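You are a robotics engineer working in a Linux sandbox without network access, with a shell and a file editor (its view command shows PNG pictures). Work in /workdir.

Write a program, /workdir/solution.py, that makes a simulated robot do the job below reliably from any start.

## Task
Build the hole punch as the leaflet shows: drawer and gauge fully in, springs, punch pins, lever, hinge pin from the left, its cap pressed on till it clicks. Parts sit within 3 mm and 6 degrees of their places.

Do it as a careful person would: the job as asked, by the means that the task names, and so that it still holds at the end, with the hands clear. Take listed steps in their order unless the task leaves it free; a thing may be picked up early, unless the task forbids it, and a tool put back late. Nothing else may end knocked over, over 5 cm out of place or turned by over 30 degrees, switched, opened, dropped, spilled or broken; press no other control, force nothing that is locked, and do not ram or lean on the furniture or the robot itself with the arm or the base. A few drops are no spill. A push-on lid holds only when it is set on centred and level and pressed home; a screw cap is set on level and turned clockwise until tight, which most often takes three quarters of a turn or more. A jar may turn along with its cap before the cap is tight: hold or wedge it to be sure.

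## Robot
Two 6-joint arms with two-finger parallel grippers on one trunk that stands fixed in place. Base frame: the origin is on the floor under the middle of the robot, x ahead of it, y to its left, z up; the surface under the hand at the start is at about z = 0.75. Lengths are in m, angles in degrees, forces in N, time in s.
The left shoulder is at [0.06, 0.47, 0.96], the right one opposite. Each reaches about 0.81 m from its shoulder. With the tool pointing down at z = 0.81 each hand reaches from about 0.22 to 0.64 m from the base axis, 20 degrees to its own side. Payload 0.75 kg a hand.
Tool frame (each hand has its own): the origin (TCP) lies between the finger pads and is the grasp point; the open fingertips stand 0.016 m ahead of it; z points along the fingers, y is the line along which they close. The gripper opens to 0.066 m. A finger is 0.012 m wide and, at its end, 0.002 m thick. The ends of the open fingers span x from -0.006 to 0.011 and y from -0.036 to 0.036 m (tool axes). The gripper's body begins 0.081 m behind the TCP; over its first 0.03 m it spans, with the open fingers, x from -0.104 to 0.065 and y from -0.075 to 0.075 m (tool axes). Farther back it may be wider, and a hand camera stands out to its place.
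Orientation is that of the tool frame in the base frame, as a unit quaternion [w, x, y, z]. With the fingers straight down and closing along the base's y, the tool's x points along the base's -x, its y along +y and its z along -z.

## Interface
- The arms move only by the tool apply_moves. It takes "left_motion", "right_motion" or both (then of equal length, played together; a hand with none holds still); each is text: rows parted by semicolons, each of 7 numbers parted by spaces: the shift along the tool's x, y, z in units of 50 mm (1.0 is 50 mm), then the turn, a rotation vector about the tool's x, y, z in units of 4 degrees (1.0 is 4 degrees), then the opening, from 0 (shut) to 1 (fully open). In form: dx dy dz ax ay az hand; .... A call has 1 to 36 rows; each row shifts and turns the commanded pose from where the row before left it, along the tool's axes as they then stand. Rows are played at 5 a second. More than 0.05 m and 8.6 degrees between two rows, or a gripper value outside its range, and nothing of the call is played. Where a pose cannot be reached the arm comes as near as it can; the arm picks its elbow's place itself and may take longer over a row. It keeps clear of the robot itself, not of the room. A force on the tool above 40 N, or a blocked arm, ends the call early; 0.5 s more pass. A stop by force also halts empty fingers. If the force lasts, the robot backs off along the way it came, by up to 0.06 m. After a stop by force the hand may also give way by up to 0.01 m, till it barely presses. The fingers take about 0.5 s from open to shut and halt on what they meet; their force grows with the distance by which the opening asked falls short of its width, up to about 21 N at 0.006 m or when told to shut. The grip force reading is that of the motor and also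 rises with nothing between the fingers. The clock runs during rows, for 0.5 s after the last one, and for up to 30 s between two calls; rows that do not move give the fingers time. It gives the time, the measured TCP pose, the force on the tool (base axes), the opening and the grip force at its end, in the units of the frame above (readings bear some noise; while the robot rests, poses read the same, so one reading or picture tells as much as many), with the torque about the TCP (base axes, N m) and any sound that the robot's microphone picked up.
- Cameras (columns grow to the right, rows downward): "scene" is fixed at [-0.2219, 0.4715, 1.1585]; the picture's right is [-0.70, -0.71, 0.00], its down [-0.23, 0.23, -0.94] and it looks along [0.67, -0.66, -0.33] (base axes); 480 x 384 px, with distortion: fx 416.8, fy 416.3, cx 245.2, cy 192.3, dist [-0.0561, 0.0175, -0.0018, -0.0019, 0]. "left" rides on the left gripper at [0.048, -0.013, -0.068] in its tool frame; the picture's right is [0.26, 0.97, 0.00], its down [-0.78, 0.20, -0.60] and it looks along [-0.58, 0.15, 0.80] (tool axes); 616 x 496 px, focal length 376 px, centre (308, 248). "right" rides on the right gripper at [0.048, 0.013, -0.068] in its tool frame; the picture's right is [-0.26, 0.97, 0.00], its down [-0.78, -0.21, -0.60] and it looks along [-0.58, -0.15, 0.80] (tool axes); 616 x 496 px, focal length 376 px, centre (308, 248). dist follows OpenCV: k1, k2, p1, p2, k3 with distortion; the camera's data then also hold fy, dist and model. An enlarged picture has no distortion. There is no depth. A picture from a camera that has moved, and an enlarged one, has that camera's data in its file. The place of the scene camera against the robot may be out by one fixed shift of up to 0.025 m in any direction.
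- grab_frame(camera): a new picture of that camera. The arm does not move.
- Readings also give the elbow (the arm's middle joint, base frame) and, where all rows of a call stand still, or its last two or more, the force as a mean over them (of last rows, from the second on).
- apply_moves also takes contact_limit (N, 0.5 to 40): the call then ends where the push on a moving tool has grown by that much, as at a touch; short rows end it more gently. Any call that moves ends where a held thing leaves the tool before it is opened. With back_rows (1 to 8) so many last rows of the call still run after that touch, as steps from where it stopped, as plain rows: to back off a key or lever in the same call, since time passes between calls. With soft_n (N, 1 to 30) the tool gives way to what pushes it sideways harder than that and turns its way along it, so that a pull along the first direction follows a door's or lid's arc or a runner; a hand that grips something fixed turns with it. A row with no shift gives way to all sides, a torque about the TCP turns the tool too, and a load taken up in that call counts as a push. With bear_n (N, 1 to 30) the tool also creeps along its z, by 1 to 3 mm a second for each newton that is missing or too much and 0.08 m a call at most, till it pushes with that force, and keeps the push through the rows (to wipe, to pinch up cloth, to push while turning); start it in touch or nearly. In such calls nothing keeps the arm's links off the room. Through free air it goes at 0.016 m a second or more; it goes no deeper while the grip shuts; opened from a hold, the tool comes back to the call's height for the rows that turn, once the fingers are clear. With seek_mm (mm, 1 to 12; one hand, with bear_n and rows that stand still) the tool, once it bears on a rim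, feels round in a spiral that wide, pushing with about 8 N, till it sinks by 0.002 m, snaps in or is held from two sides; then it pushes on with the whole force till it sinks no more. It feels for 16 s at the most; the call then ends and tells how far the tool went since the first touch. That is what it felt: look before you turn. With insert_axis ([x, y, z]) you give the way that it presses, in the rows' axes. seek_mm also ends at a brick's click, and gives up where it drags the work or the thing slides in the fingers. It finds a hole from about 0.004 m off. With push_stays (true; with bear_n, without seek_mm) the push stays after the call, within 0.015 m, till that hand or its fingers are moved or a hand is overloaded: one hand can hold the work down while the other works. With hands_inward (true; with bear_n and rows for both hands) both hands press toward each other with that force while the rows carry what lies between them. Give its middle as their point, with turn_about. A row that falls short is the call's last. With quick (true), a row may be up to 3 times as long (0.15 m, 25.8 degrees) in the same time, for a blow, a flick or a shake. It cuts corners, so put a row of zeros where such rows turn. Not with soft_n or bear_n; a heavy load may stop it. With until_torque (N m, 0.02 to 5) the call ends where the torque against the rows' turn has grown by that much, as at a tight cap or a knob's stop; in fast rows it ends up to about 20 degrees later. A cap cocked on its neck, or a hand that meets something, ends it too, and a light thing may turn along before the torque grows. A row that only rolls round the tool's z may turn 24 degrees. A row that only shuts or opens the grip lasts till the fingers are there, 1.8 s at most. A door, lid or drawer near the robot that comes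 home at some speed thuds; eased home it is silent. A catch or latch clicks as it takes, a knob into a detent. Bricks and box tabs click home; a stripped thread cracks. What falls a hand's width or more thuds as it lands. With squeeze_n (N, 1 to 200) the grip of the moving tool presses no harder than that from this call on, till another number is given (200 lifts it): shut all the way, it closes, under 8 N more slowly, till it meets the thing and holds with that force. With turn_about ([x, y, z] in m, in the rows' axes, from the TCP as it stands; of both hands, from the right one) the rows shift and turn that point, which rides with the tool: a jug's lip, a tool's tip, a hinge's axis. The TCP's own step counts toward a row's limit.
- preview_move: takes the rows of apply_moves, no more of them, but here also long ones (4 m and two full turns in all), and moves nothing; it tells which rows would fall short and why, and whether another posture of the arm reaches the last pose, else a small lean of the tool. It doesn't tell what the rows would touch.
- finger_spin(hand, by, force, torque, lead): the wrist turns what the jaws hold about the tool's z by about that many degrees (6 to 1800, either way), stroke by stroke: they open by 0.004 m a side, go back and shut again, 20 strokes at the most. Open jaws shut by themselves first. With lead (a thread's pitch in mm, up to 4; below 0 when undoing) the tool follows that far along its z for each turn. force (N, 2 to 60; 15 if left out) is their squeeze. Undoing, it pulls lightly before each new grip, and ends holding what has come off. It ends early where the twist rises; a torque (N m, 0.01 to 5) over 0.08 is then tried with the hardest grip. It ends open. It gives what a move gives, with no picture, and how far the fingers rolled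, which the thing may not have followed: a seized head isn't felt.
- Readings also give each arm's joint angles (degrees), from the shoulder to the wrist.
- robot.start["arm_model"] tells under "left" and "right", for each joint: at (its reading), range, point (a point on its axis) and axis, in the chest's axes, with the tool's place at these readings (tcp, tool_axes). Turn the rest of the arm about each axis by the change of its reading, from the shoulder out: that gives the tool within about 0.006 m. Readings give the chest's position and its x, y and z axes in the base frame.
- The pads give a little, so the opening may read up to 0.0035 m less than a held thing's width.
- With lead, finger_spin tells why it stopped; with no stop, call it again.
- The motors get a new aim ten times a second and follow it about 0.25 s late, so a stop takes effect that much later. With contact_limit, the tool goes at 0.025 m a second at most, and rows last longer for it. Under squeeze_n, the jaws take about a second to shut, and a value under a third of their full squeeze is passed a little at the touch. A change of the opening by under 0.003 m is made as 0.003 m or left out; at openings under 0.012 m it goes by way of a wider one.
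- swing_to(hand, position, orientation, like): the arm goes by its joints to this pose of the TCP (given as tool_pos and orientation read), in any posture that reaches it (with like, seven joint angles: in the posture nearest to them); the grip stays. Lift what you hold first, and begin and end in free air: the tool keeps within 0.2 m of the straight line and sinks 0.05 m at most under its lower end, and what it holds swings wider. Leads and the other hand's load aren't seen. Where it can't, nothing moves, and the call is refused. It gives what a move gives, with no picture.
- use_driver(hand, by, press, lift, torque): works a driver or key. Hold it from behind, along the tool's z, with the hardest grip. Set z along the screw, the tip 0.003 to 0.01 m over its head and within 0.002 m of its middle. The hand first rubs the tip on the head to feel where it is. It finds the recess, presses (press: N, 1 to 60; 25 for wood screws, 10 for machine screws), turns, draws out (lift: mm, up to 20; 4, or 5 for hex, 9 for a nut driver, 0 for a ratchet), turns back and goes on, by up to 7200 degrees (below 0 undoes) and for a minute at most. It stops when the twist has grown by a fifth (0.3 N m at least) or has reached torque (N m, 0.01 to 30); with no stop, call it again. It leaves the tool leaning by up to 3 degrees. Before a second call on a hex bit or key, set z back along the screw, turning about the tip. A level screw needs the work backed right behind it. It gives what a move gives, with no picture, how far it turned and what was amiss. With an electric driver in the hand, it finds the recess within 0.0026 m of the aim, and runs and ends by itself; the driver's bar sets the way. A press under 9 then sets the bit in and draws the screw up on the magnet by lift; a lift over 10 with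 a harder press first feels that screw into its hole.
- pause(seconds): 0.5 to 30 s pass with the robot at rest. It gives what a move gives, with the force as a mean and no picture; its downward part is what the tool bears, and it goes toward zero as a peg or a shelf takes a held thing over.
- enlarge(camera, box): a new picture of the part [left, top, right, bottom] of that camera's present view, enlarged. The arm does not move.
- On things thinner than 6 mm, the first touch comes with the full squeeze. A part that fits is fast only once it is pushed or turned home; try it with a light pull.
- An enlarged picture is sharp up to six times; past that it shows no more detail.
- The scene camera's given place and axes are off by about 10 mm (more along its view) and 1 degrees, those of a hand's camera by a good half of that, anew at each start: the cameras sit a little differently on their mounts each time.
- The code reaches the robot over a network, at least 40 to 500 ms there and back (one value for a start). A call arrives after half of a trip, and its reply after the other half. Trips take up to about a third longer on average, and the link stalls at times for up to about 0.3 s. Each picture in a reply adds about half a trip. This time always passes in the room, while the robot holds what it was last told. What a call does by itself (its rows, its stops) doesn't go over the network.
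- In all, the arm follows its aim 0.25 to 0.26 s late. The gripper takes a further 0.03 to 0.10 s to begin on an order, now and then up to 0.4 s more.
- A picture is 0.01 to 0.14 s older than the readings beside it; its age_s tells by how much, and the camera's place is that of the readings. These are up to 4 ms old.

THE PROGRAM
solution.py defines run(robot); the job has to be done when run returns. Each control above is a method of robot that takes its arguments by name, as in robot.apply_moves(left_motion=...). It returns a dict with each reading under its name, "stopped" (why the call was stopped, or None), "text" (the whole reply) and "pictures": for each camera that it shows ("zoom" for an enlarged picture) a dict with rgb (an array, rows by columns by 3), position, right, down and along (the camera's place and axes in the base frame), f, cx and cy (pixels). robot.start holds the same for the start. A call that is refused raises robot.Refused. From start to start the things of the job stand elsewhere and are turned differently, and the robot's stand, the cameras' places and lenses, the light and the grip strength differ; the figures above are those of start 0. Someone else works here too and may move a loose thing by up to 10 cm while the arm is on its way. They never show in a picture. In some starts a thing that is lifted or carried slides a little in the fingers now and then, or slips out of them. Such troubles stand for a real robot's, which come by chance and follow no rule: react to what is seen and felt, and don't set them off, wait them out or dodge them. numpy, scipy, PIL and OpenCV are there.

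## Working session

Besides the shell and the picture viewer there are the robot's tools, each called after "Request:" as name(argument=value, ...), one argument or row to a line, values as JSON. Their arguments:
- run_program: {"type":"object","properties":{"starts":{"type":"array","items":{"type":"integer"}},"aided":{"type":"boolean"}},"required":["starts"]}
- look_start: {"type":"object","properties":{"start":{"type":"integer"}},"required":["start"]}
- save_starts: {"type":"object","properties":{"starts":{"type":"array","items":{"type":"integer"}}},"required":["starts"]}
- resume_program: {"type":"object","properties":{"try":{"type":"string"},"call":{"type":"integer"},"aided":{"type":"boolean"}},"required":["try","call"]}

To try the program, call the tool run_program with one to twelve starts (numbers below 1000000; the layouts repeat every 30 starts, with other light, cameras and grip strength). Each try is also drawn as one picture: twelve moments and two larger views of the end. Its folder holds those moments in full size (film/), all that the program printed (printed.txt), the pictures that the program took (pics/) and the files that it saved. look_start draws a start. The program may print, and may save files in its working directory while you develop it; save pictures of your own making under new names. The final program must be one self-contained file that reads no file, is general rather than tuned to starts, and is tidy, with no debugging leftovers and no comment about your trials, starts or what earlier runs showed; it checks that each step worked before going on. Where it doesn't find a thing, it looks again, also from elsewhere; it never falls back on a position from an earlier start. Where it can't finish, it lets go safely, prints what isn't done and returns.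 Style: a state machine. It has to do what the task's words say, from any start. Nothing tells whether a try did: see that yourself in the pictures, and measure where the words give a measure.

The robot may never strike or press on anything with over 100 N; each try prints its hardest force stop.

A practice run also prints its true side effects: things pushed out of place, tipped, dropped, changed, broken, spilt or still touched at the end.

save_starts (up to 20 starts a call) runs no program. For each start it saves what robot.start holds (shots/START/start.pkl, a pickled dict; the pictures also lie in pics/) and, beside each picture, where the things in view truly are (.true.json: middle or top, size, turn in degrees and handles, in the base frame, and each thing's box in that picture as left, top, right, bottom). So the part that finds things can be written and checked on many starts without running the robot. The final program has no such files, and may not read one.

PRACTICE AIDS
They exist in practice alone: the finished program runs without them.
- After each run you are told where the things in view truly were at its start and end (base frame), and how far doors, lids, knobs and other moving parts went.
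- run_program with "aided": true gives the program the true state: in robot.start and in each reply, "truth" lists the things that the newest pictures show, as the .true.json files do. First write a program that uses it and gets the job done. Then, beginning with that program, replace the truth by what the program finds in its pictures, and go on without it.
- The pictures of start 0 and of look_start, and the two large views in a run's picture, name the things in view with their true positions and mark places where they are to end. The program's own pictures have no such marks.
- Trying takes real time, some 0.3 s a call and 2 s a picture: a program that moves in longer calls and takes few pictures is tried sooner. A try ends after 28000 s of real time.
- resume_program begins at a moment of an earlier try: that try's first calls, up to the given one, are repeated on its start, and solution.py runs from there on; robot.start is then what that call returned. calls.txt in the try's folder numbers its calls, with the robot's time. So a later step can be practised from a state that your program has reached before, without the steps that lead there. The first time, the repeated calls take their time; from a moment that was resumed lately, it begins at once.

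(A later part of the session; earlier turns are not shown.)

```bash
cd /workdir; cat src/c_models.py; cat src/m_job.py
```

```text
# ---------------------------------------------------------------- the things of the job

def make_board():
    s = Shape().box((-120, 160), (-345, 345), (-12, 0), bevel=0.6)
    s.box((152, 160), (-345, 345), (0, 15.4), bevel=0.6)
    s.box((-75, 75), (-85, 85), (0, 1))
    s.box((101, 123), (-195, -105), (0, 17.7), bevel=0.6)
    s.box((108, 122), (-290, -266), (0, 6), bevel=0.6)
    s.box((9, 105.5), (253, 261), (0, 8), bevel=0.6).box((9, 105.5), (289, 297), (0, 8), bevel=0.6)
    for y in (125, 175):
        s.draw(circle(3.6, (112, -y), 12), 17.7)
        s.lathe([(0, 3.5), (6, 3.5)], (105, y), sides=16)
    for y in (-303, -223):
        s.box((50, 70), (y - 4, y + 4), (0, 9.8), bevel=0.5)
        for x in (54, 63.3):
            s.box((x, x + 2.7), (y - 4, y + 4), (9.8, 12.8), bevel=0.5)
    return s.finish(1.0)


def make_base():
    s = Shape().box((-57.7, 57.7), (-61.6, 61.6), (1, 3.5), bevel=0.3).box((-58, 58), (-62, 62), (3.5, 20), bevel=1.5)
    for k in (-1, 1):
        s.box((3, 36), (k * 24, k * 46), (24, 41), bevel=0.8).box((25, 36), (k * 24, k * 46), (20, 25), bevel=0.8)
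        s.lathe([(41, 9), (44.9, 9)], (14, k * 35)).draw(circle(7.5, (14, k * 35)), 44.91)
        s.box((29, 58), (k * 52, k * 56), (20, 87), bevel=0.8).box((29, 58), (k * 45, k * 52), (61, 67), bevel=0.8)
        for x in ((29, 33.5), (54.5, 58)):
            s.box(x, (k * 45, k * 52), (67, 72.7), bevel=0.8)
        s.draw(circle(3.05, (44, 78.1), 16), k * 56, 1, k).draw(circle(3.05, (44, 78.1), 16), k * 52, 1, -k)
    s.draw(rectangle((-1.9, 29.9), (3.6, 16)), -62, 1, -1).draw(rectangle((-40, -28), (8.4, 16.2)), 62, 1, 1)
    return s.finish()


def make_drawer():
    s = Shape().box((0, 119), (-15.3, 15.3), (0, 10.6), bevel=0.8).draw(rectangle((2.1, 116.4), (-13.4, 13.4)), 10.6)
    return s.box((-2.65, 0), (-17.95, 17.95), (-1, 14), bevel=0.8).box((-18, -2.65), (-6.9, 6.9), (-1.4, 16.6), bevel=1.5).finish()


def make_gauge():
    return Shape().box((0, 100), (-5.65, 5.65), (0, 7.3), bevel=0.6).box((-12, 0), (-9.2, 9.2), (0, 22.7), bevel=1.5).finish()


def make_spring():
    """An open coil: seen from any one side it is one turn shorter than it stands."""
    s = Shape().lathe([(1.4, 6.3), (16.6, 6.3)], bevel=0.7).draw(circle(4.9), 16.6).draw(circle(4.9), 1.4, facing=-1)
    return s.box((-0.1, 0.1), (-0.1, 0.1), (0, 18), edges=False).finish()


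def make_pin():
    return Shape().lathe([(0, 7), (7, 7)]).lathe([(-34.5, 3), (0, 3)]).finish()


def make_lever():
    s = Shape().lathe([(-51.5, 6.95), (51.5, 6.95)], axis=1, bevel=0.5).box((-10, 9.7), (-51.5, 51.5), (-10.85, -6.85), bevel=0.8)
    wing = np.vstack([[(-9, 44.2)], circle(5.45, (-40.5, 38.75), 16, 0)[4:8], [(-53.8, 25.4)]])
    handle = np.vstack([[(-50, 25.1)], circle(8.1, (-91.9, 17), 16, 0)[4:9]])
    for outline in (wing, handle):
        s.prism(np.vstack([outline, outline * [1, -1]]), (-10.85, -6.85), bevel=0.8)
    for k in (-1, 1):
        s.box((-91.9, -5.5), (k * 22.2, k * 25.1), (-6.85, 0.7), bevel=0.8).draw(circle(2.9, sides=16), k * 51.5, 1, k)
    return s.finish()


def octagonal(profile):
    """An eight-sided solid along x from pairs of level and width across the flats."""
    return Shape().solid(np.vstack([layer(octagon(width), level, 0) for level, width in profile]))


def make_hinge_pin():
    s = octagonal([(-11.7, 10.8), (-10.9, 12.05), (0, 12.05)])
    return s.lathe([(0, 2.47), (121.5, 2.47), (124.5, 1.1)], axis=0, creases=False).draw(circle(1.1, sides=8), 124.5, 0).finish()


def make_cap():
    return octagonal([(-15.9, 10.2), (-14.3, 12.05), (0, 12.05)]).draw(octagon(6), 0, 0).finish()


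def make_leaflet():
    return Shape().prism([(172, -12), (385, 255), (400, 255), (400, -12)], (-260, 260), axis=1).finish(8)


@functools.lru_cache(maxsize=200)
def make_fingers(gap_mm, whole_hand=False):
    """The fingers in the tool's frame; the whole hand has the gripper's body and the camera as well."""
    s = Shape()
    for k in (-1, 1):
        def sides(z):
            return k * (gap_mm / 2 + 0.08 + 0.0974 * (16 - z)), k * (gap_mm / 2 + 1.8 + 0.4365 * (16 - z))

        s.solid([(x, y, z) for z in (16, -38) for x in (-0.9 - 0.357 * (16 - z), 9.1 + 0.193 * (16 - z)) for y in sides(z)])
        s.lines = [line for line in s.lines if s.corners[list(line[:2]), 2].max() > 0 or whole_hand]
        knee = [(19.5, -38), (12.5, -39)] + list(circle(8.5, (18, -48.84), 16)[[2, 1, 0, 15, 14, 13, 12]])
        s.solid([(x, y, z) for x, z in knee for y in (sides(z)[0], sides(-38)[1])], edges=whole_hand)
        s.box((-20, 20), (k * (gap_mm / 2 + 7), sides(-38)[1]), (-81, -38 if whole_hand else -57), edges=whole_hand)
    if whole_hand:
        s.box((-30, 45), (-75, 75), (-190, -81)).box((-104, 65), (-45, 45), (-150, -81)).box((32, 64), (-30, 30), (-81, -60))
    return s.finish(3 if whole_hand else 0.5)


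BOARD, BASE, LEAFLET = make_board(), make_base(), make_leaflet()
TABLE = Shape().box((-400, 600), (-800, 800), (-40, -12)).finish(100)
PLATFORM = Shape().box((-300, 185), (-600, 600), (700, 840)).finish(100)


class Grip:
    """A way to hold a part: the point between the fingertips, the closing line and the way of the fingers.

    With no width it is a way to push the part with the edge of the shut fingertips.
    """
    PINCH, NAIL = np.array([4, 0, 12]) * MM, np.array([-0.9, 0, 16]) * MM

    def __init__(self, point, closing, approach, width, leans, cost=0.0, for_fitting=True):
        self.point, self.closing, self.approach = np.array(point) * MM, unit(closing), unit(approach)
        self.width, self.leans, self.cost, self.for_fitting = width * MM, leans, cost, for_fitting
        self.touch = self.PINCH if width else self.NAIL

    def tool(self, lean):
        """The tool's pose in the part's frame, leaning toward its camera by so many degrees."""
        axes = np.c_[np.cross(self.closing, self.approach), self.closing, self.approach] @ turn(Y * -lean * DEG)
        return pose(self.point - axes @ self.touch, axes)


class Kind:
    """A sort of part: its shape, the ways it can lie and the ways it can be held.

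    Round ones have an axis. end_for_end turns round one whose two ends look much the same, reversal one whose ends are the same.
    From each of the rolls it tips back upright by itself.
    """

    def __init__(self, shape, weight_centre, undersides, grips, axis=None, end_for_end=None, reversal=None, rolls=()):
        self.shape, self.grips, self.rolls = shape, grips, list(rolls)
        self.axis, self.end_for_end, self.reversal = axis, end_for_end, reversal
        self.centre = np.array(weight_centre) * MM
        self.rests = [self._resting(unit(down)) for down in undersides]
        self.long = shape.radius > 0.04

    def _resting(self, down):
        """The pose in which the part lies on that side, its weight's centre over the origin."""
        planes = ConvexHull(self.shape.corners).equations
        depth = -(planes[:, :3] @ self.centre + planes[:, 3])
        face = np.argmax(planes[:, :3] @ down / depth)
        normal = planes[face, :3]
        rotation = turn(X * np.pi) @ turn_onto(normal, Z) if normal[2] > 0.5 else turn_onto(normal, -Z)
        return pose(Z * depth[face] - rotation @ self.centre, rotation)

    def spins(self):
        """The turns that leave a part as it was."""
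        spins = [np.eye(4)] if self.axis is None else [pose(rotation=turn(self.axis * a * DEG)) for a in range(0, 360, 15)]
        return spins if self.reversal is None else spins + [self.reversal @ spin for spin in spins]

    def levelled(self, place):
        """The same pose of a round part, spun so that its y lies level."""
        side = np.cross(Z, place[:3, :3] @ (Z if self.axis is None else self.axis))
        if self.axis is not Z or np.linalg.norm(side) < 0.2:
            return place
        local = place[:3, :3].T @ unit(side)
        return place @ pose(rotation=turn(self.axis * np.arctan2(np.cross(Y, local) @ self.axis, local @ Y)))


def both_ways(point, closing, approach, width, leans, **options):
    return [Grip(point, closing * k, approach, width, leans, **options) for k in (1, -1)]


def side_grips(x, y, width):
    """Ways to move a part that lies on its side."""
    return [grip for side in (1, -1) for grip in both_ways((x, -side * y, width / 2), Z, Y * side, width, ANY_LEAN, for_fitting=False)]


def rolls_on(half_width, degrees):
    """A part's poses when it is tipped on either of its long lower edges."""
    return [turned_about(np.eye(4), Y * side * half_width * MM, turn(X * -side * degrees * DEG)) for side in (1, -1)]


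USUAL_LEANS, ANY_LEAN = (20, 28, 12, 36), (0, 15, -15, 30)
DRAWER = Kind(make_drawer(), (48, 0, 4), [-Z, Z, Y, -Y],
              [Grip((72, 0, 7.5), Y, -Z, 30.7, USUAL_LEANS)] + both_ways((50, 0, 7.5), Y, -Z, 30.7, ANY_LEAN, for_fitting=False)
              + both_ways((-8, 0, 10), X, -Z, 20.1, ANY_LEAN, for_fitting=False, cost=40) + side_grips(50, 13, 10.6),
              end_for_end=at(118, 0, 0, 180), rolls=rolls_on(17.95, 55))
GAUGE = Kind(make_gauge(), (25, 0, 7), [-Z, Y, -Y],
             [Grip((64, 0, 6), Y, -Z, 11.3, USUAL_LEANS)] + both_ways((28, 0, 6), Y, -Z, 11.3, ANY_LEAN, for_fitting=False)
             + side_grips(34, 0, 7.3) + both_ways((-6, 0, 17), X, -Z, 12, (0, 15, 60, -60, 50, -50), for_fitting=False, cost=40),
             end_for_end=at(94, 0, 0, 180), rolls=rolls_on(9.2, 28))
SPRING = Kind(make_spring(), (0, 0, 9), [-Z, X],
              [Grip((0, 0, 11.5), Y, -Z, 13, USUAL_LEANS + (5, -45, -52)), Grip((-2.5, 0, 12.5), Y, -Z, 13, USUAL_LEANS, cost=8)],
              axis=Z, reversal=pose(Z * 0.018, turn(X * np.pi)))
PIN = Kind(make_pin(), (0, 0, -7), [-Z, X, Z], [Grip((0, 0, 3), Y, -Z, 14, USUAL_LEANS + (5, -15, -30, -45, -52))], axis=Z)
LEVER = Kind(make_lever(), (-25, 0, -6), [-Z], both_ways((-24, 0, -0.5), Y, -Z, 50.2, (12, 20, 4, 28, -10, -20))
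             + both_ways((0, 0, 0.5), X, -Z, 13.9, ANY_LEAN, for_fitting=False, cost=40))
HINGE_PIN = Kind(make_hinge_pin(), (30, 0, 0), [-Z],
                 [Grip((-7, 0, -1), Y, -Z, 12, USUAL_LEANS)] + both_ways((30, 0, 0), Y, -Z, 5, ANY_LEAN, for_fitting=False),
                 axis=X, end_for_end=at(112.8, 0, 0, 180))
CAP = Kind(make_cap(), (-8.5, 0, 0), [-Z, X, -X],
           [Grip((-10, 0, 0.5), Y, -Z, 12, USUAL_LEANS + (50, 60)), Grip((-5, 0, 0.5), -Y, -Z, 12, (50,), for_fitting=False)],
           axis=X, end_for_end=at(-15.9, 0, 0, 180))


class Seat:
    """A part's place on the base and its way in. Distances are millimetres short of the place.

    The tip leads, and meets an opening at each of the mouths. Within the slack the part counts as home;
    that is measured at its mark, which stays in sight.
    """

    def __init__(self, kind, place, way, tip, mouths, let_go, slack, push=None, rests_on=()):
        self.kind, self.pose, self.way, self.tip = kind, place, way, np.array(tip) * MM
        self.mouths, self.let_go, self.slack = np.array(mouths) * MM, let_go * MM, slack * MM
        self.push, self.rests_on = push, rests_on
        self.mark = push.point if push else kind.shape.middle

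    def short(self, distance):
        return moved(self.pose, -self.way * distance)

    def spin_of(self, place):
        """How a round part at that place is spun about its axis, against the seat."""
        if self.kind.axis is None:
            return np.eye(3)
        rotation = self.pose[:3, :3].T @ place[:3, :3]
        return turn_onto(rotation @ self.kind.axis, self.kind.axis) @ rotation

    def misfit(self, place, point):
        """How far a point of the part is short of its place and off its way, and the part's tilt in degrees."""
        away = apply(place, point) - apply(self.pose, point)
        tilt = turn_vector((self.pose[:3, :3] @ self.spin_of(place)).T @ place[:3, :3])
        return -away @ self.way, np.linalg.norm(np.cross(away, self.way)), np.linalg.norm(tilt) / DEG


def push_at(x, z, leans):
    return Grip((x, 0, z), Y, -Z, 0, leans)


LOW_PUSH, FLAT_PUSH = (32, 27, 38, 23), (80, 72, 60, 45, 30)
SEATS = {
    "drawer": Seat(DRAWER, at(14, -62, 4.8, 90), Y, (119, 0, 5), [119], 87, 1.5, push_at(-18, 8, LOW_PUSH)),
    "gauge": Seat(GAUGE, at(-34, 62, 8.6, -90), -Y, (100, 0, 3.6), [100], 77, 1.5, push_at(-12, 7, LOW_PUSH)),
    "left spring": Seat(SPRING, at(14, 35, 41), -Z, (0, 0, 0), [3.7], 0.3, 2),
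    "right spring": Seat(SPRING, at(14, -35, 41), -Z, (0, 0, 0), [3.7], 0.3, 2),
    "left pin": Seat(PIN, at(14, 35, 59), -Z, (0, 0, -34.5), [34.5, 16.5], 2, 2.2, rests_on=["left spring"]),
    "right pin": Seat(PIN, at(14, -35, 59), -Z, (0, 0, -34.5), [34.5, 16.5], 2, 2.2, rests_on=["right spring"]),
    "lever": Seat(LEVER, at(44, 0, 78), -Z, (0, 0, -10), [19.8, 5.5], 0.3, 1.5),
    "hinge pin": Seat(HINGE_PIN, at(44, 56, 78, -90), -Y, (124.5, 0, 0), [124.5, 120, 16.5], 1, 3,
                      push_at(-11.7, 0, FLAT_PUSH), rests_on=["lever"]),
    "cap": Seat(CAP, at(44, -56.5, 78, 90), Y, (0, 0, 0), [12], 2.2, 1.8, push_at(-15.9, 0, FLAT_PUSH), rests_on=["hinge pin"]),
}


# ---------------------------------------------------------------- the job

TWINS = {"left spring": "right spring", "left pin": "right pin"}
SURVEYS = {"right": (RIGHT_SIDE, ("hinge pin", "drawer", "cap", "right pin", "left pin")),
           "left": (LEFT_SIDE, ("lever", "gauge", "right spring", "left spring"))}
MOST_SETBACKS, MOST_RELAYS = 8, 12


class Job:
    """The state machine. Each state is a method that does one step and gives the name of the next state.

    survey -> choose -> locate | relay | set_down -> choose
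                     -> pick -> insert -> check -> push | press -> check -> choose ... -> finish
    Any trouble leads to recover, and too much of it to give_up.
    """

    def __init__(self, robot):
        self.scene = Scene(robot)
        self.belief, self.mover = self.scene.belief, self.scene.mover
        self.router, self.planner = Router(self.scene), Planner(self.scene)
        self.finder, self.handler = Finder(self.scene, self.router), Handler(self.scene, self.router)
        self.state, self.name, self.plan = "survey", None, None
        self.done, self.guides = set(), []
        self.setbacks, self.pushes, self.relays = collections.Counter(), collections.Counter(), collections.Counter()
        self.surveyed = self.reviewed = False

    def run(self):
        while self.state != "end":
            self.step()
        missing = [name for name in SEATS if name not in self.done]
        print("Not done: " + ", ".join(missing) if missing else "The hole punch is built.")
        if "cap" in self.done and not self.mover.clicked:
            print("The cap is in its place and was pressed hard, but no click was heard.")

    def step(self):
        try:
            self.state = getattr(self, self.state)()
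        except (Trouble, self.scene.robot.Refused, ValueError) as trouble:
            print(f"Trouble in {self.state}: {trouble}")
            self.state = {"give_up": "finish", "finish": "end"}.get(self.state, "recover")

    def load(self):
        return self.scene.held_by("left") or self.scene.held_by("right")

    def survey(self):
        """Finds how the cameras sit, and where the board and the parts are."""
        for hand in HANDS:
            self.mover.anchor(hand)
        for hand in HANDS:
            self.router.park(hand)
        for hand, (region, names) in SURVEYS.items():
            self.finder.calibrate(hand)
            views = self.finder.survey(region)
            for name in names:
                if name not in self.scene.shapes and not self.finder.find(name, SEATS[name].kind, views, region, 0.5):
                    views = self.finder.survey(region, 2, views, 0)
                    self.finder.find(name, SEATS[name].kind, views, region, 0.3)
            self.router.park(hand)
        self.surveyed = True
        return "choose"

    def choose(self):
        """Takes up the first step of the leaflet that is not done, and decides how to go about it."""
        if len(self.done) == len(SEATS) and not self.reviewed:
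            self.done, self.reviewed = self.done - {"drawer", "gauge"}, True
        self.name = name = next((name for name in SEATS if name not in self.done), None)
        if name is None:
            return "finish"
        if name in self.scene.shapes and self.belief.parent[name] == "base":
            return "check"
        if self.load():
            return "insert" if self.load() == name else "set_down"
        if name not in self.scene.shapes:
            return "locate"
        twin = TWINS.get(name, "")
        if twin in self.scene.shapes and self.belief.parent[twin] is None and self.belief.world(twin)[1, 3] > self.belief.world(name)[1, 3]:
            self.scene.swap(name, twin)
        self.plan = next(iter(self.planner.to_seat(name, self.belief.world(name))), None)
        return "pick" if self.plan else "relay"

    def locate(self):
        self.finder.find_again(self.name, SEATS[self.name].kind)
        return "choose"

    def relay(self):
        """Lays the part down where, and how, a hand can take it to its seat."""
        self.relays[self.name] += 1
        found = self.planner.stopover(self.name) if self.relays[self.name] <= MOST_RELAYS else None
        if found is None:
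            self.scene.forget(self.name)
            raise Trouble(f"there is no way to take the {self.name}")
        spot, self.plan = found
        self.handler.pick(self.name, self.plan)
        self.handler.put_down(self.name, spot)
        return "choose"

    def set_down(self):
        name = self.load()
        self.handler.put_down(name, self.planner.resting_spot(name, self.handler.plans[name]))
        return "choose"

    def pick(self):
        self.handler.pick(self.name, self.plan)
        return "insert"

    def insert(self):
        fitting = Fitting(self.handler, self.name)
        self.guides = [fitting]
        fitting.approach()
        if self.name == "cap":
            self.hang_cap(fitting)
        else:
            fitting.lead_in()
        self.handler.let_go(self.name, "base")
        return "check"

    def hang_cap(self, fitting):
        """Slips the cap on the hinge pin, which the other hand keeps from sliding out."""
        self.mover.clicked, self.pushes["cap"], fitting.watcher = False, 0, None
        backing = self.pushing("hinge pin", [other(fitting.hand)])
        backing.push_home(0.003)
        fitting.lead_in()
        backing.look()
        if backing.error()[0] > 0.003:
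            backing.note_part()
            raise Trouble("the cap has pushed the hinge pin out")

    def pushing(self, name, hands=HANDS):
        plan = self.planner.to_push(name, hands)
        if plan is None:
            raise Trouble(f"there is no way to push the {name}")
        self.guides.append(Pushing(self.handler, name, plan))
        return self.guides[-1]

    def check(self):
        """Looks at the part on the base and tells what is still to do with it."""
        name, seat = self.name, SEATS[self.name]
        self.guides = []
        if not self.handler.examine(name):
            self.belief.put(name, "base", seat.pose, spread(1, 2))
            if not self.handler.examine(name):
                self.scene.forget(name)
                raise Trouble(f"the {name} is not on the base")
        short, aside, tilt = seat.misfit(self.belief.local[name], seat.mark)
        in_line = aside < 0.01 and tilt < 20 if seat.push else aside < 0.003 and tilt < 6
        if in_line and -0.004 < short < seat.slack and (name != "cap" or self.cap_is_fast()):
            self.done.add(name)
            return "choose"
        if in_line and seat.push and short < seat.mouths[-1] - 0.002:
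            return "set_down" if self.load() else "press" if name == "cap" else "push"
        self.belief.attach(name, None)
        raise Trouble(f"the {name} sits wrongly")

    def push(self):
        self.pushes[self.name] += 1
        if self.pushes[self.name] > 4:
            raise Trouble(f"the {self.name} does not go home")
        pushing = self.pushing(self.name)
        pushing.push_home(0.001 + 0.004 * self.pushes[self.name])
        pushing.withdraw()
        return "check"

    def press(self):
        """Presses the cap on against the hinge pin's head."""
        sides = [self.pushing("hinge pin", ["left"]), self.pushing("cap", ["right"])]
        for side in sides:
            side.push_home(0.001)
        had_clicked, self.mover.clicked = self.mover.clicked, False
        self.pushes["cap"] += squeeze(self.mover, sides)
        self.mover.clicked = self.mover.clicked or had_clicked
        for side in reversed(sides):
            side.note_part()
            side.withdraw()
        if not self.cap_is_fast():
            raise Trouble("the cap has not clicked")
        return "check"

    def cap_is_fast(self):
        """A click can go unheard; three presses harder than any push fit needs stand in for it."""
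        return self.mover.clicked or self.pushes["cap"] >= 3

    def note_drop(self, hand):
        """A part that has left the fingers on its way in may be in its seat; any other has to be looked for."""
        name = self.scene.held_by(hand)
        if self.handler.has_dropped(hand):
            self.belief.attach(name, "base")
            short, aside, _ = SEATS[name].misfit(self.belief.local[name], SEATS[name].tip)
            if short > SEATS[name].mouths[0] + 0.02 or aside > 0.005:
                self.scene.forget(name)

    def clear_away(self):
        """Backs the hands out of the work, notes what they have dropped and parks the empty ones."""
        guides, self.guides = self.guides, []
        for guide in guides:
            guide.withdraw()
        for hand in HANDS:
            self.note_drop(hand)
            self.router.lift(hand)
            self.note_drop(hand)
        for hand in self.scene.free_hands():
            self.router.park(hand)

    def recover(self):
        """Takes stock after trouble. Every other time the part is laid down and taken afresh."""
        self.setbacks[self.name] += 1
        if self.setbacks[self.name] > MOST_SETBACKS:
            return "give_up"
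        if not self.surveyed:
            return "survey"
        if self.guides:
            self.done -= set(SEATS[self.name].rests_on)
        self.clear_away()
        self.finder.confirm_base()
        return "set_down" if self.load() and self.setbacks[self.name] % 2 == 0 else "choose"

    def give_up(self):
        self.clear_away()
        if self.load():
            self.set_down()
        return "finish"

    def finish(self):
        for hand in HANDS:
            if self.scene.held_by(hand):
                self.handler.let_go(self.scene.held_by(hand), None)
            self.router.lift(hand)
            self.router.park(hand)
        return "end"


def run(robot):
    Job(robot).run()
```

```bash
cd /workdir; sed -n 1,135p src/l_handling.py
```

```text
# ---------------------------------------------------------------- taking parts and putting them down

def checked(reason):
    if reason:
        raise Trouble(f"the robot stopped: {reason}")


class Handler:
    """Looks at single parts, takes them and lets them go."""

    def __init__(self, scene, router):
        self.scene, self.belief, self.mover, self.router = scene, scene.belief, scene.mover, router
        self.plans = {}

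    def inspect(self, hand, name, wide=True):
        """Looks at a part, whole and enlarged. Gives the enlarged view."""
        if wide:
            self.scene.look(hand, [name])
        view = self.scene.look(hand, [name], self.scene.showing(name))
        view.clear = view.fits[name].taken and view.fits[name].support > 0.47
        return view

    def examine(self, name):
        """Measures a part on the base, from better viewpoints if need be. Gives whether it was seen."""
        belief, seat, points = self.belief, SEATS[name], self.scene.showing(name)
        way, middle = belief.world("base")[:3, :3] @ seat.way, points.mean(0)
        hands = sorted(self.scene.free_hands(), key=lambda hand: np.linalg.norm(belief.world(hand)[:3, 3] - middle))
        belief.loosen(name, spread(1.5, 3, pose(apply(inverse(belief.world(name)), middle))))
        views = [self.inspect(hand, name) for hand in hands if self.scene.faces(hand, points)]
        for hand in hands:
            along, sights = way @ belief.world(name)[:3, :3], [middle - view.camera[:3, 3] for view in views if view.clear]
            if len(sights) >= (1 if seat.push else 2) and along @ belief.doubt(name, "base")[:3, :3] @ along < (0.45 * MM) ** 2:
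                break
            if other(hand) in hands:
                self.router.park(other(hand))
            if self.router.watch(hand, points, way, [belief.world(other(hand))], [name], None if seat.push else next(iter(sights), None)):
                views.append(self.inspect(hand, name))
        return (seat.kind is SPRING and self._has_tipped(name, views)) or any(view.clear for view in views)

    def _has_tipped(self, name, views):
        """A spring can lie aslant on the rim of its cup, which one view alone may not show."""
        foot = self.belief.world("base") @ SEATS[name].short(0.003)
        tips = [turn(Z * yaw * DEG) @ turn(X * tip * DEG) for tip in (25, 50) for yaw in range(0, 360, 45)]
        doubt = spread(2, 10, pose(SPRING.centre))
        return self.scene.prefers(views, name, [foot @ pose(rotation=tip) for tip in tips], doubt)

    def _confirm(self, hand, name, wide):
        view = self.inspect(hand, name, wide)
        if not view.clear:
            self.scene.forget(name)
            raise Trouble(f"the {name} is not where it was")
        return view

    def pick(self, name, plan):
        hand, belief, arm, kind = plan.hand, self.belief, self.scene.arms[plan.hand], SEATS[name].kind

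        def grasp(height=0.0):
            return moved(belief.world(name) @ plan.pick_spin @ plan.hold, Z * height)

        wide_open = min(FULL_GAP, plan.opening + 0.03)
        roomy = self.scene.clearance(hand, grasp(0.018), wide_open) > 0.004
        self.router.travel(hand, grasp(HOVER), wide_open if roomy else plan.opening)
        belief.loosen(name, lying_doubt(belief.world(name), 1, 1.5))
        view = self._confirm(hand, name, True)
        if kind.end_for_end is not None:
            turned = belief.world(name) @ kind.end_for_end
            if self.scene.prefers([view], name, [turned], lying_doubt(turned, 1.5, 2)):
                raise Trouble(f"the {name} lies the other way round")
        checked(self.mover.glide(hand, grasp(0.018)))
        self._confirm(hand, name, False)
        checked(self.mover.glide(hand, grasp(0.014), opening=plan.opening))
        checked(self.mover.glide(hand, grasp(), 0.15))
        checked(self.mover.settle(hand, grasp(), 1.5))
        checked(self.mover.set_opening(hand, plan.grip.width - 0.003, 6))
        checked(self.mover.set_opening(hand, 0))
        if not -0.0045 < arm.gap - plan.grip.width < 0.003:
            self.mover.set_opening(hand, plan.opening, 3)
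            self.scene.forget(name)
            raise Trouble(f"the fingers did not get the {name}")
        self._take_along(name, plan)
        checked(self.router.draw_out(hand))
        checked(self.mover.glide(hand, moved(belief.world(hand), Z * 0.028), 0.15))
        self.inspect(hand, name, wide=False)
        if self.has_dropped(hand):
            raise Trouble(f"the {name} did not come along")

    def _take_along(self, name, plan):
        """The fingers have centred and squared the part; it now rides with the hand."""
        belief, unspin = self.belief, lever_of(inverse(plan.pick_spin))
        local = inverse(belief.world(plan.hand)) @ belief.world(name) @ plan.pick_spin
        point = apply(local, plan.grip.point)
        local = moved(turned_about(local, point, turn_onto(local[:3, :3] @ plan.grip.closing, Y)), -Y * point[1])
        doubt = unspin @ belief.doubt(name, plan.hand) @ unspin.T
        belief.put(name, plan.hand, local, doubt + spread([0.5, 0.3, 0.4], [1, 1.5, 1], inverse(local) @ pose(Grip.PINCH)))
        self.plans[name] = plan

    def has_dropped(self, hand):
        name = self.scene.held_by(hand)
        return name is not None and self.scene.arms[hand].gap < max(self.plans[name].grip.width - 0.0045, 0.002)

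    def let_go(self, name, parent):
        """Opens a little and lifts the hand clear."""
        plan = self.plans[name]
        self.belief.attach(name, parent)
        self.belief.loosen(name, spread(0.7, 1.5))
        self.mover.set_opening(plan.hand, plan.release, 5)
        self.mover.glide(plan.hand, moved(self.belief.world(plan.hand), Z * 0.03), 0.15)

    def put_down(self, name, spot):
        plan = self.plans[name]

        def tool(height):
            return moved(spot, Z * height) @ plan.place_spin @ inverse(self.belief.local[name])

        self.router.travel(plan.hand, tool(0.025))
        self.inspect(plan.hand, name)
        checked(self.mover.glide(plan.hand, tool(0.001), 0.15, free=False))
        self.let_go(name, None)
        self.belief.put(name, None, spot, lying_doubt(spot, 3, 4, 0.5, 1))


# ---------------------------------------------------------------- fitting, pushing and pressing

class Guide:
    """Moves a hand along the way into a part's seat; point is what has to be in line, in the part's frame."""

    def __init__(self, handler, name, plan, point):
        self.handler, self.scene, self.belief, self.mover = handler, handler.scene, handler.belief, handler.mover
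        self.name, self.seat, self.plan, self.hand, self.point = name, SEATS[name], plan, plan.hand, point
        self.arm = self.scene.arms[plan.hand]
        self.sideways = np.array([X, np.cross(self.seat.way, X)])

    def held(self):
        """The part's pose in the tool's frame."""
        return inverse(self.plan.place_spin @ self.plan.hold)
```

```bash
cd /workdir; cat src/j_finder.py; cat show.py looks.py; ls runs/046_start2416 | head -20; head -30 runs/046_start2416/printed.txt
```

```text
# ---------------------------------------------------------------- finding the parts

LEFT_SIDE, RIGHT_SIDE = ((-0.17, 0.15), (0.05, 0.42)), ((-0.17, 0.15), (-0.42, -0.02))
EVERYWHERE = ((-0.2, 0.15), (-0.53, 0.53))
HOLDERS = {LEVER: [at(98.7, 274.7, 19)], HINGE_PIN: [at(59.5, -209.6, 12.3, -90)], CAP: [at(115, -270, 12, 90)],
           PIN: [at(112, -125, 34.5), at(112, -175, 34.5)], SPRING: [at(105, 125), at(105, 175)]}


def around(point, reach):
    return tuple((c - reach, c + reach) for c in point[:2])


class Ground:
    """A map of the heights of the known things, on which a part can come to rest."""
    CELL, REACH = 0.002, 0.7

    def __init__(self, things, kind):
        self.kind, self.points = kind, kind.shape.feelers[::len(kind.shape.feelers) // 150 + 1]
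        self.heights = np.full((round(2 * self.REACH / self.CELL),) * 2, TABLE.corners[:, 2].max())
        pieces = [apply(place, corners) for shape, place in things for corners in shape.pieces]
        for corners in sorted(pieces, key=lambda corners: corners[:, 2].max()):
            cv2.fillConvexPoly(self.heights, cv2.convexHull(self.cells(corners)), corners[:, 2].max())

    def cells(self, points):
        return np.round((points[:, :2] + self.REACH) / self.CELL).astype(np.int32)

    def settle(self, place):
        """How the part sinks and tips when it is let down there; None on the bare board, or if it would topple."""
        centre, points = apply(place, self.kind.centre), apply(place, self.points)
        column, row = self.cells(points).T
        heights = self.heights[row, column]
        if np.abs(heights).max() < 1.5 * MM:
            return None
        planes = ConvexHull(np.vstack([np.c_[(points - centre)[:, :2], heights - points[:, 2]], -Z])).equations
        planes = planes[planes[:, 2] > 0.01]
        lifts = -planes[:, 3] / planes[:, 2]
        normal, lift = planes[lifts.argmin(), :3], lifts.min()
        if normal[2] < 0.75 or (normal[2] > 0.999 and abs(lift) < 1.5 * MM):
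            return None
        return moved(turned_about(place, centre, turn_onto(Z, normal)), Z * lift)


def leaning(kind):
    """A pin can tip against something."""
    return [turned_about(kind.rests[0], np.zeros(3), turn(Y * tip * DEG)) for tip in (20, 35, 50, 65) if kind is PIN]


def over_board(kind, place):
    """Which corners of a part are over the board."""
    corners = apply(place, kind.shape.corners)[:, :2]
    return ((corners > BOARD.corners.min(0)[:2]) & (corners < BOARD.corners.max(0)[:2])).all(1)


def lies_level(kind, place):
    """Whether a part stands square and wholly on the board."""
    return over_board(kind, place).all() and abs(place[2, :3]).max() > 0.999 and place[2, 3] < 0.04


class Finder:
    """Surveys the board from above and searches the pictures for parts."""

    def __init__(self, scene, router):
        self.scene, self.belief, self.router = scene, scene.belief, router

    def calibrate(self, hand):
        """Finds the fingers and the board with one hand's camera, from other places if need be."""
        side = 1 if hand == "left" else -1
        fingers = board = False
        for x, y, distance in ((0, 0, 0.33), (0, 0.07, 0.36), (-0.04, -0.05, 0.36), (0.05, 0.03, 0.3)):
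            if self.router.view_from_above(hand, np.array([x, side * y, 0]), (0.2, -side * 0.35, -1), (distance, distance + 0.04)):
                fingers = fingers or self.scene.find_fingers(hand)
                board = fingers and self.scene.find_board(hand)
            if board:
                return
        raise Trouble(f"the {hand} camera does not find the board")

    def survey(self, region, most=6, views=(), enough=0.06):
        """Takes pictures from above until each spot of the region has been seen about twice."""
        views = list(views)
        cells = np.array(list(itertools.product(*(np.arange(low, high, 0.02) for low, high in region), [0.03])))
        spots = np.array(list(itertools.product(*(np.arange(low - 0.06, high + 0.06, 0.05) for low, high in region), [0.175, 0.21])))
        axes = [facing(yaw, lean) for yaw in range(-180, 180, 30) for lean in (-25, -10, 5)]
        tools = np.array([pose(spot, rotation) for spot in spots[np.abs(spots[:, 1]) < 0.36] for rotation in axes])
        options = {}
        near = [hand for hand, there in zip(HANDS, (region[1][1] > 0.04, region[1][0] < -0.04)) if there]
        for hand in [hand for hand in self.scene.free_hands() if hand in near] or self.scene.free_hands():
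            mine = tools[joint_margin(self.belief.joints_for(hand, tools)) > 10]
            options[hand] = mine, self.scene.shows(hand, mine @ self.belief.local[f"{hand} camera"], cells)
        for _ in range(most):
            need = 0.2 ** sum((self.scene.shows(view.hand, view.camera[None], cells)[0] for view in views), np.zeros(len(cells)))
            if need.mean() < enough:
                break
            choices = []
            for hand, (mine, shown) in options.items():
                effort = np.abs(self.belief.joints_for(hand, mine) - self.scene.arms[hand].joints).sum(1)
                eyes = (mine @ self.belief.local[f"{hand} camera"])[:, :3, 3]
                novelty = np.min([np.linalg.norm(eyes - view.camera[:3, 3], axis=1) for view in views] + [np.full(len(eyes), 0.1)], 0)
                worth = shown @ need * (1 - 0.03 * effort) * (0.03 + novelty)
                choices += [(worth[k], hand, mine[k]) for k in np.argsort(-worth)[:40]]
            for _, hand, tool in sorted(choices, key=lambda choice: -choice[0]):
                if self.scene.clearance(hand, tool, FULL_GAP) > 0.025:
                    self.router.travel(hand, tool, FULL_GAP)
                    views.append(self.scene.look(hand))
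                    break
        return views

    def _starts(self, kind, evidences, region):
        """Rough poses for a part, in rounds: in its holder, the usual way up on the board, any way up on anything."""
        def sought(rests, settle=None):
            upright = [kind.axis is not None and abs(rest[2, :3] @ kind.axis) > 0.99 for rest in rests]
            rests = [place for rest, stands in zip(rests, upright)
                     for place in turned_round([rest], [0] if stands else range(0, 360, 4 if kind.long else 12))]
            starts = search(evidences, kind.shape, rests, region, (3 if kind.long else 1.5) * MM, settle)
            return starts + [start @ kind.end_for_end for start in starts[:3] if kind.end_for_end is not None]

        yield HOLDERS.get(kind, []), 1.5
        slack = 3 if kind.long else 1.5
        yield sought(kind.rests[:1]), slack
        if kind.grips:
            yield sought(kind.rests[1:] + leaning(kind)) + sought(kind.rests, Ground(self.scene.things(), kind).settle), slack

    def _candidates(self, kind, views, region):
        known = self.scene.things()
        for view in views:
            self.scene.screen(view, [])
        rough, exact = ([Evidence(view, known, slack) for view in views] for slack in (3 if kind.long else 2, 1))
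        for starts, step in self._starts(kind, rough, region):
            found = []
            for start in starts:
                doubt = lying_doubt(start, step, 4, *((0.7, 1.5) if lies_level(kind, start) else (3, 6)))
                fit = fit_shape([(view, kind.shape) for view in views], start, doubt)
                centre = apply(fit.pose, kind.centre)
                free = all(shape.distance(apply(inverse(place), [centre]))[0] > 1.5 * MM for shape, place in known[1:])
                fit.score = sum(evidence.backing(kind.shape, fit.pose) for evidence in exact)
                fit.score *= 1 if over_board(kind, fit.pose).any() else 0.5
                found += [fit] * int(free and fit.support > 0.5 and centre[0] < EVERYWHERE[0][1])
            yield found

    def find(self, name, kind, views, region, least):
        """Searches the views for one more part of a kind and enters it under that name."""
        def merit(fit):
            return fit.score - 0.15 * sum(np.linalg.norm(apply(fit.pose, kind.shape.middle) - spot) < 0.006 for spot in lost_at)

        best, lost_at = None, self.scene.lost_at[name]
        for found in self._candidates(kind, views, region):
            best = max(found + [best] * (best is not None), key=merit, default=None)
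            if best is not None and merit(best) > (1.2 if lost_at and kind.long else 0.55):
                break
        self.merit = best and merit(best)#DBG
        if best is None or merit(best) < least:
            return False
        place = kind.levelled(best.pose)
        self.scene.enter(name, kind.shape, place, lying_doubt(place, 2, 2, *((0.4, 0.8) if lies_level(kind, place) else (1.5, 3))))
        return True

    def find_again(self, name, kind):
        """Looks for a thing round where it was, then over the whole board."""
        near, views = [(around(spot, reach), 3) for spot in self.scene.lost_at[name][-1:] for reach in (0.13, 0.2)], []
        for region, most in near + [(LEFT_SIDE, 4), (RIGHT_SIDE, 4), (EVERYWHERE, 6)]:
            least = 0.25 if region is EVERYWHERE else 0.5
            region = tuple((max(a[0], b[0]), min(a[1], b[1])) for a, b in zip(region, EVERYWHERE))
            views = self.survey(region, most, views)
            if self.find(name, kind, views, region, least):
                return
        raise Trouble(f"the {name} is nowhere to be seen")

    def confirm_base(self):
        """Looks whether the base still stands where it is thought to, and searches for it if not."""
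        scene, place = self.scene, self.belief.world("base")
        self.belief.loosen("base", lying_doubt(place, 2, 1.5, 0.01, 0.01))
        for hand in scene.free_hands():
            if self.router.view_from_above(hand, place[:3, 3], distances=(0.3, 0.34, 0.38)):
                fits = scene.look(hand).fits
                self.router.park(hand)
                if fits["base"].support > 0.55:
                    return
        self._find_base(around(place[:3, 3], 0.13))

    def _find_base(self, region):
        """Searches for the base together with the parts that are on it."""
        scene, views = self.scene, self.survey(region, 3)
        members = {name: shape for name, shape in scene.shapes.items() if name and "base" in (name, self.belief.parent[name])}
        whole = Shape()
        for name, shape in members.items():
            whole.add(shape, inverse(self.belief.world("base")) @ self.belief.world(name))
            del scene.shapes[name]
        kind = Kind(whole.finish(1.0), (0, 0, 15), [], [])
        kind.rests = [np.eye(4)]
        found = self.find("base", kind, views, region, 0.3)
        scene.shapes.update(members)
        if not found:
            raise Trouble("the base is nowhere to be seen")
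exec(open('/workdir/looks.py').read())
I=[int(a) for a in sys.argv[2].split(',')]
sheet([drawn(get_look(sys.argv[1],i)) for i in I],int(sys.argv[3]) if len(sys.argv)>3 else 3,tags=I,scale=float(sys.argv[4]) if len(sys.argv)>4 else 0.85)
exec(open('/workdir/dev.py').read())
def shape_of(n): return BOARD if n is None else BASE if n=='base' else SEATS[n].kind.shape
def get_look(run,i):
    d=pickle.load(open(f'/workdir/runs/{run}/L{i:03d}.pkl','rb'))
    v=View(dict(rgb=cv2.imdecode(d['jpg'],1)[:,:,::-1].copy(),f=d['f'],cx=d['centre'][0]+.5,cy=d['centre'][1]+.5),d['camera']);h=d['hand'];o=other(h)
    v.hands=[(make_fingers(round(d['tools'][h][1]/MM,1)),d['tools'][h][0],0.7*MM),(make_fingers(round(d['tools'][o][1]/MM),True),d['tools'][o][0],1.5*MM)];v.d=d;v.hand=h
    return v
def screen(v,but): v.screens=v.hands+[(shape_of(n),p,0.) for n,p in v.d['things'].items() if n not in but]
def drawn(v):
    im=(255*(v.rgb/255.)**0.85).astype(np.uint8).copy();cols=[(255,0,255),(0,200,0),(0,160,255),(255,128,0)]
    for i,(n,p) in enumerate(v.d['things'].items()):
        screen(v,[n]);e=Edges(v,shape_of(n),p,5,900);x,y=np.round(e.pixels).astype(int).T
        c=cols[min(i,2) if n in v.d['fits'] else 3];im[y,x]=c;im[y,x+1]=c;im[y+1,x]=c
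    return im
L001.pkl
L002.pkl
L003.pkl
L004.pkl
L005.pkl
L006.pkl
L007.pkl
L008.pkl
L009.pkl
L010.pkl
L011.pkl
L012.pkl
L013.pkl
L014.pkl
L015.pkl
L016.pkl
L017.pkl
L018.pkl
L019.pkl
L020.pkl
Trouble in relay: the drawer lies the other way round
Trouble in insert: the robot stopped: refused: row 1 steps farther than a row can; nothing moved
Trouble in insert: the drawer does not come into line
Trouble in insert: the robot stopped: refused: row 1 steps farther than a row can; nothing moved
Trouble in insert: the drawer does not come into line
Trouble in insert: the robot stopped: stopped in row 23 (right hand): the force on the tool passed its limit at 40 N (the readings are from after the stop); the commanded pose is now the measured one
Trouble in insert: the drawer does not come into line
Trouble in insert: the base is not as it should be
Trouble in insert: the drawer does not come into line
Not done: drawer, gauge, left spring, right spring, left pin, right pin, lever, hinge pin, cap
```

```bash
cd /workdir; python3 show.py 046_start2416 11,12,14,15,21,23 3 0.85
```

```text
(no output)
```

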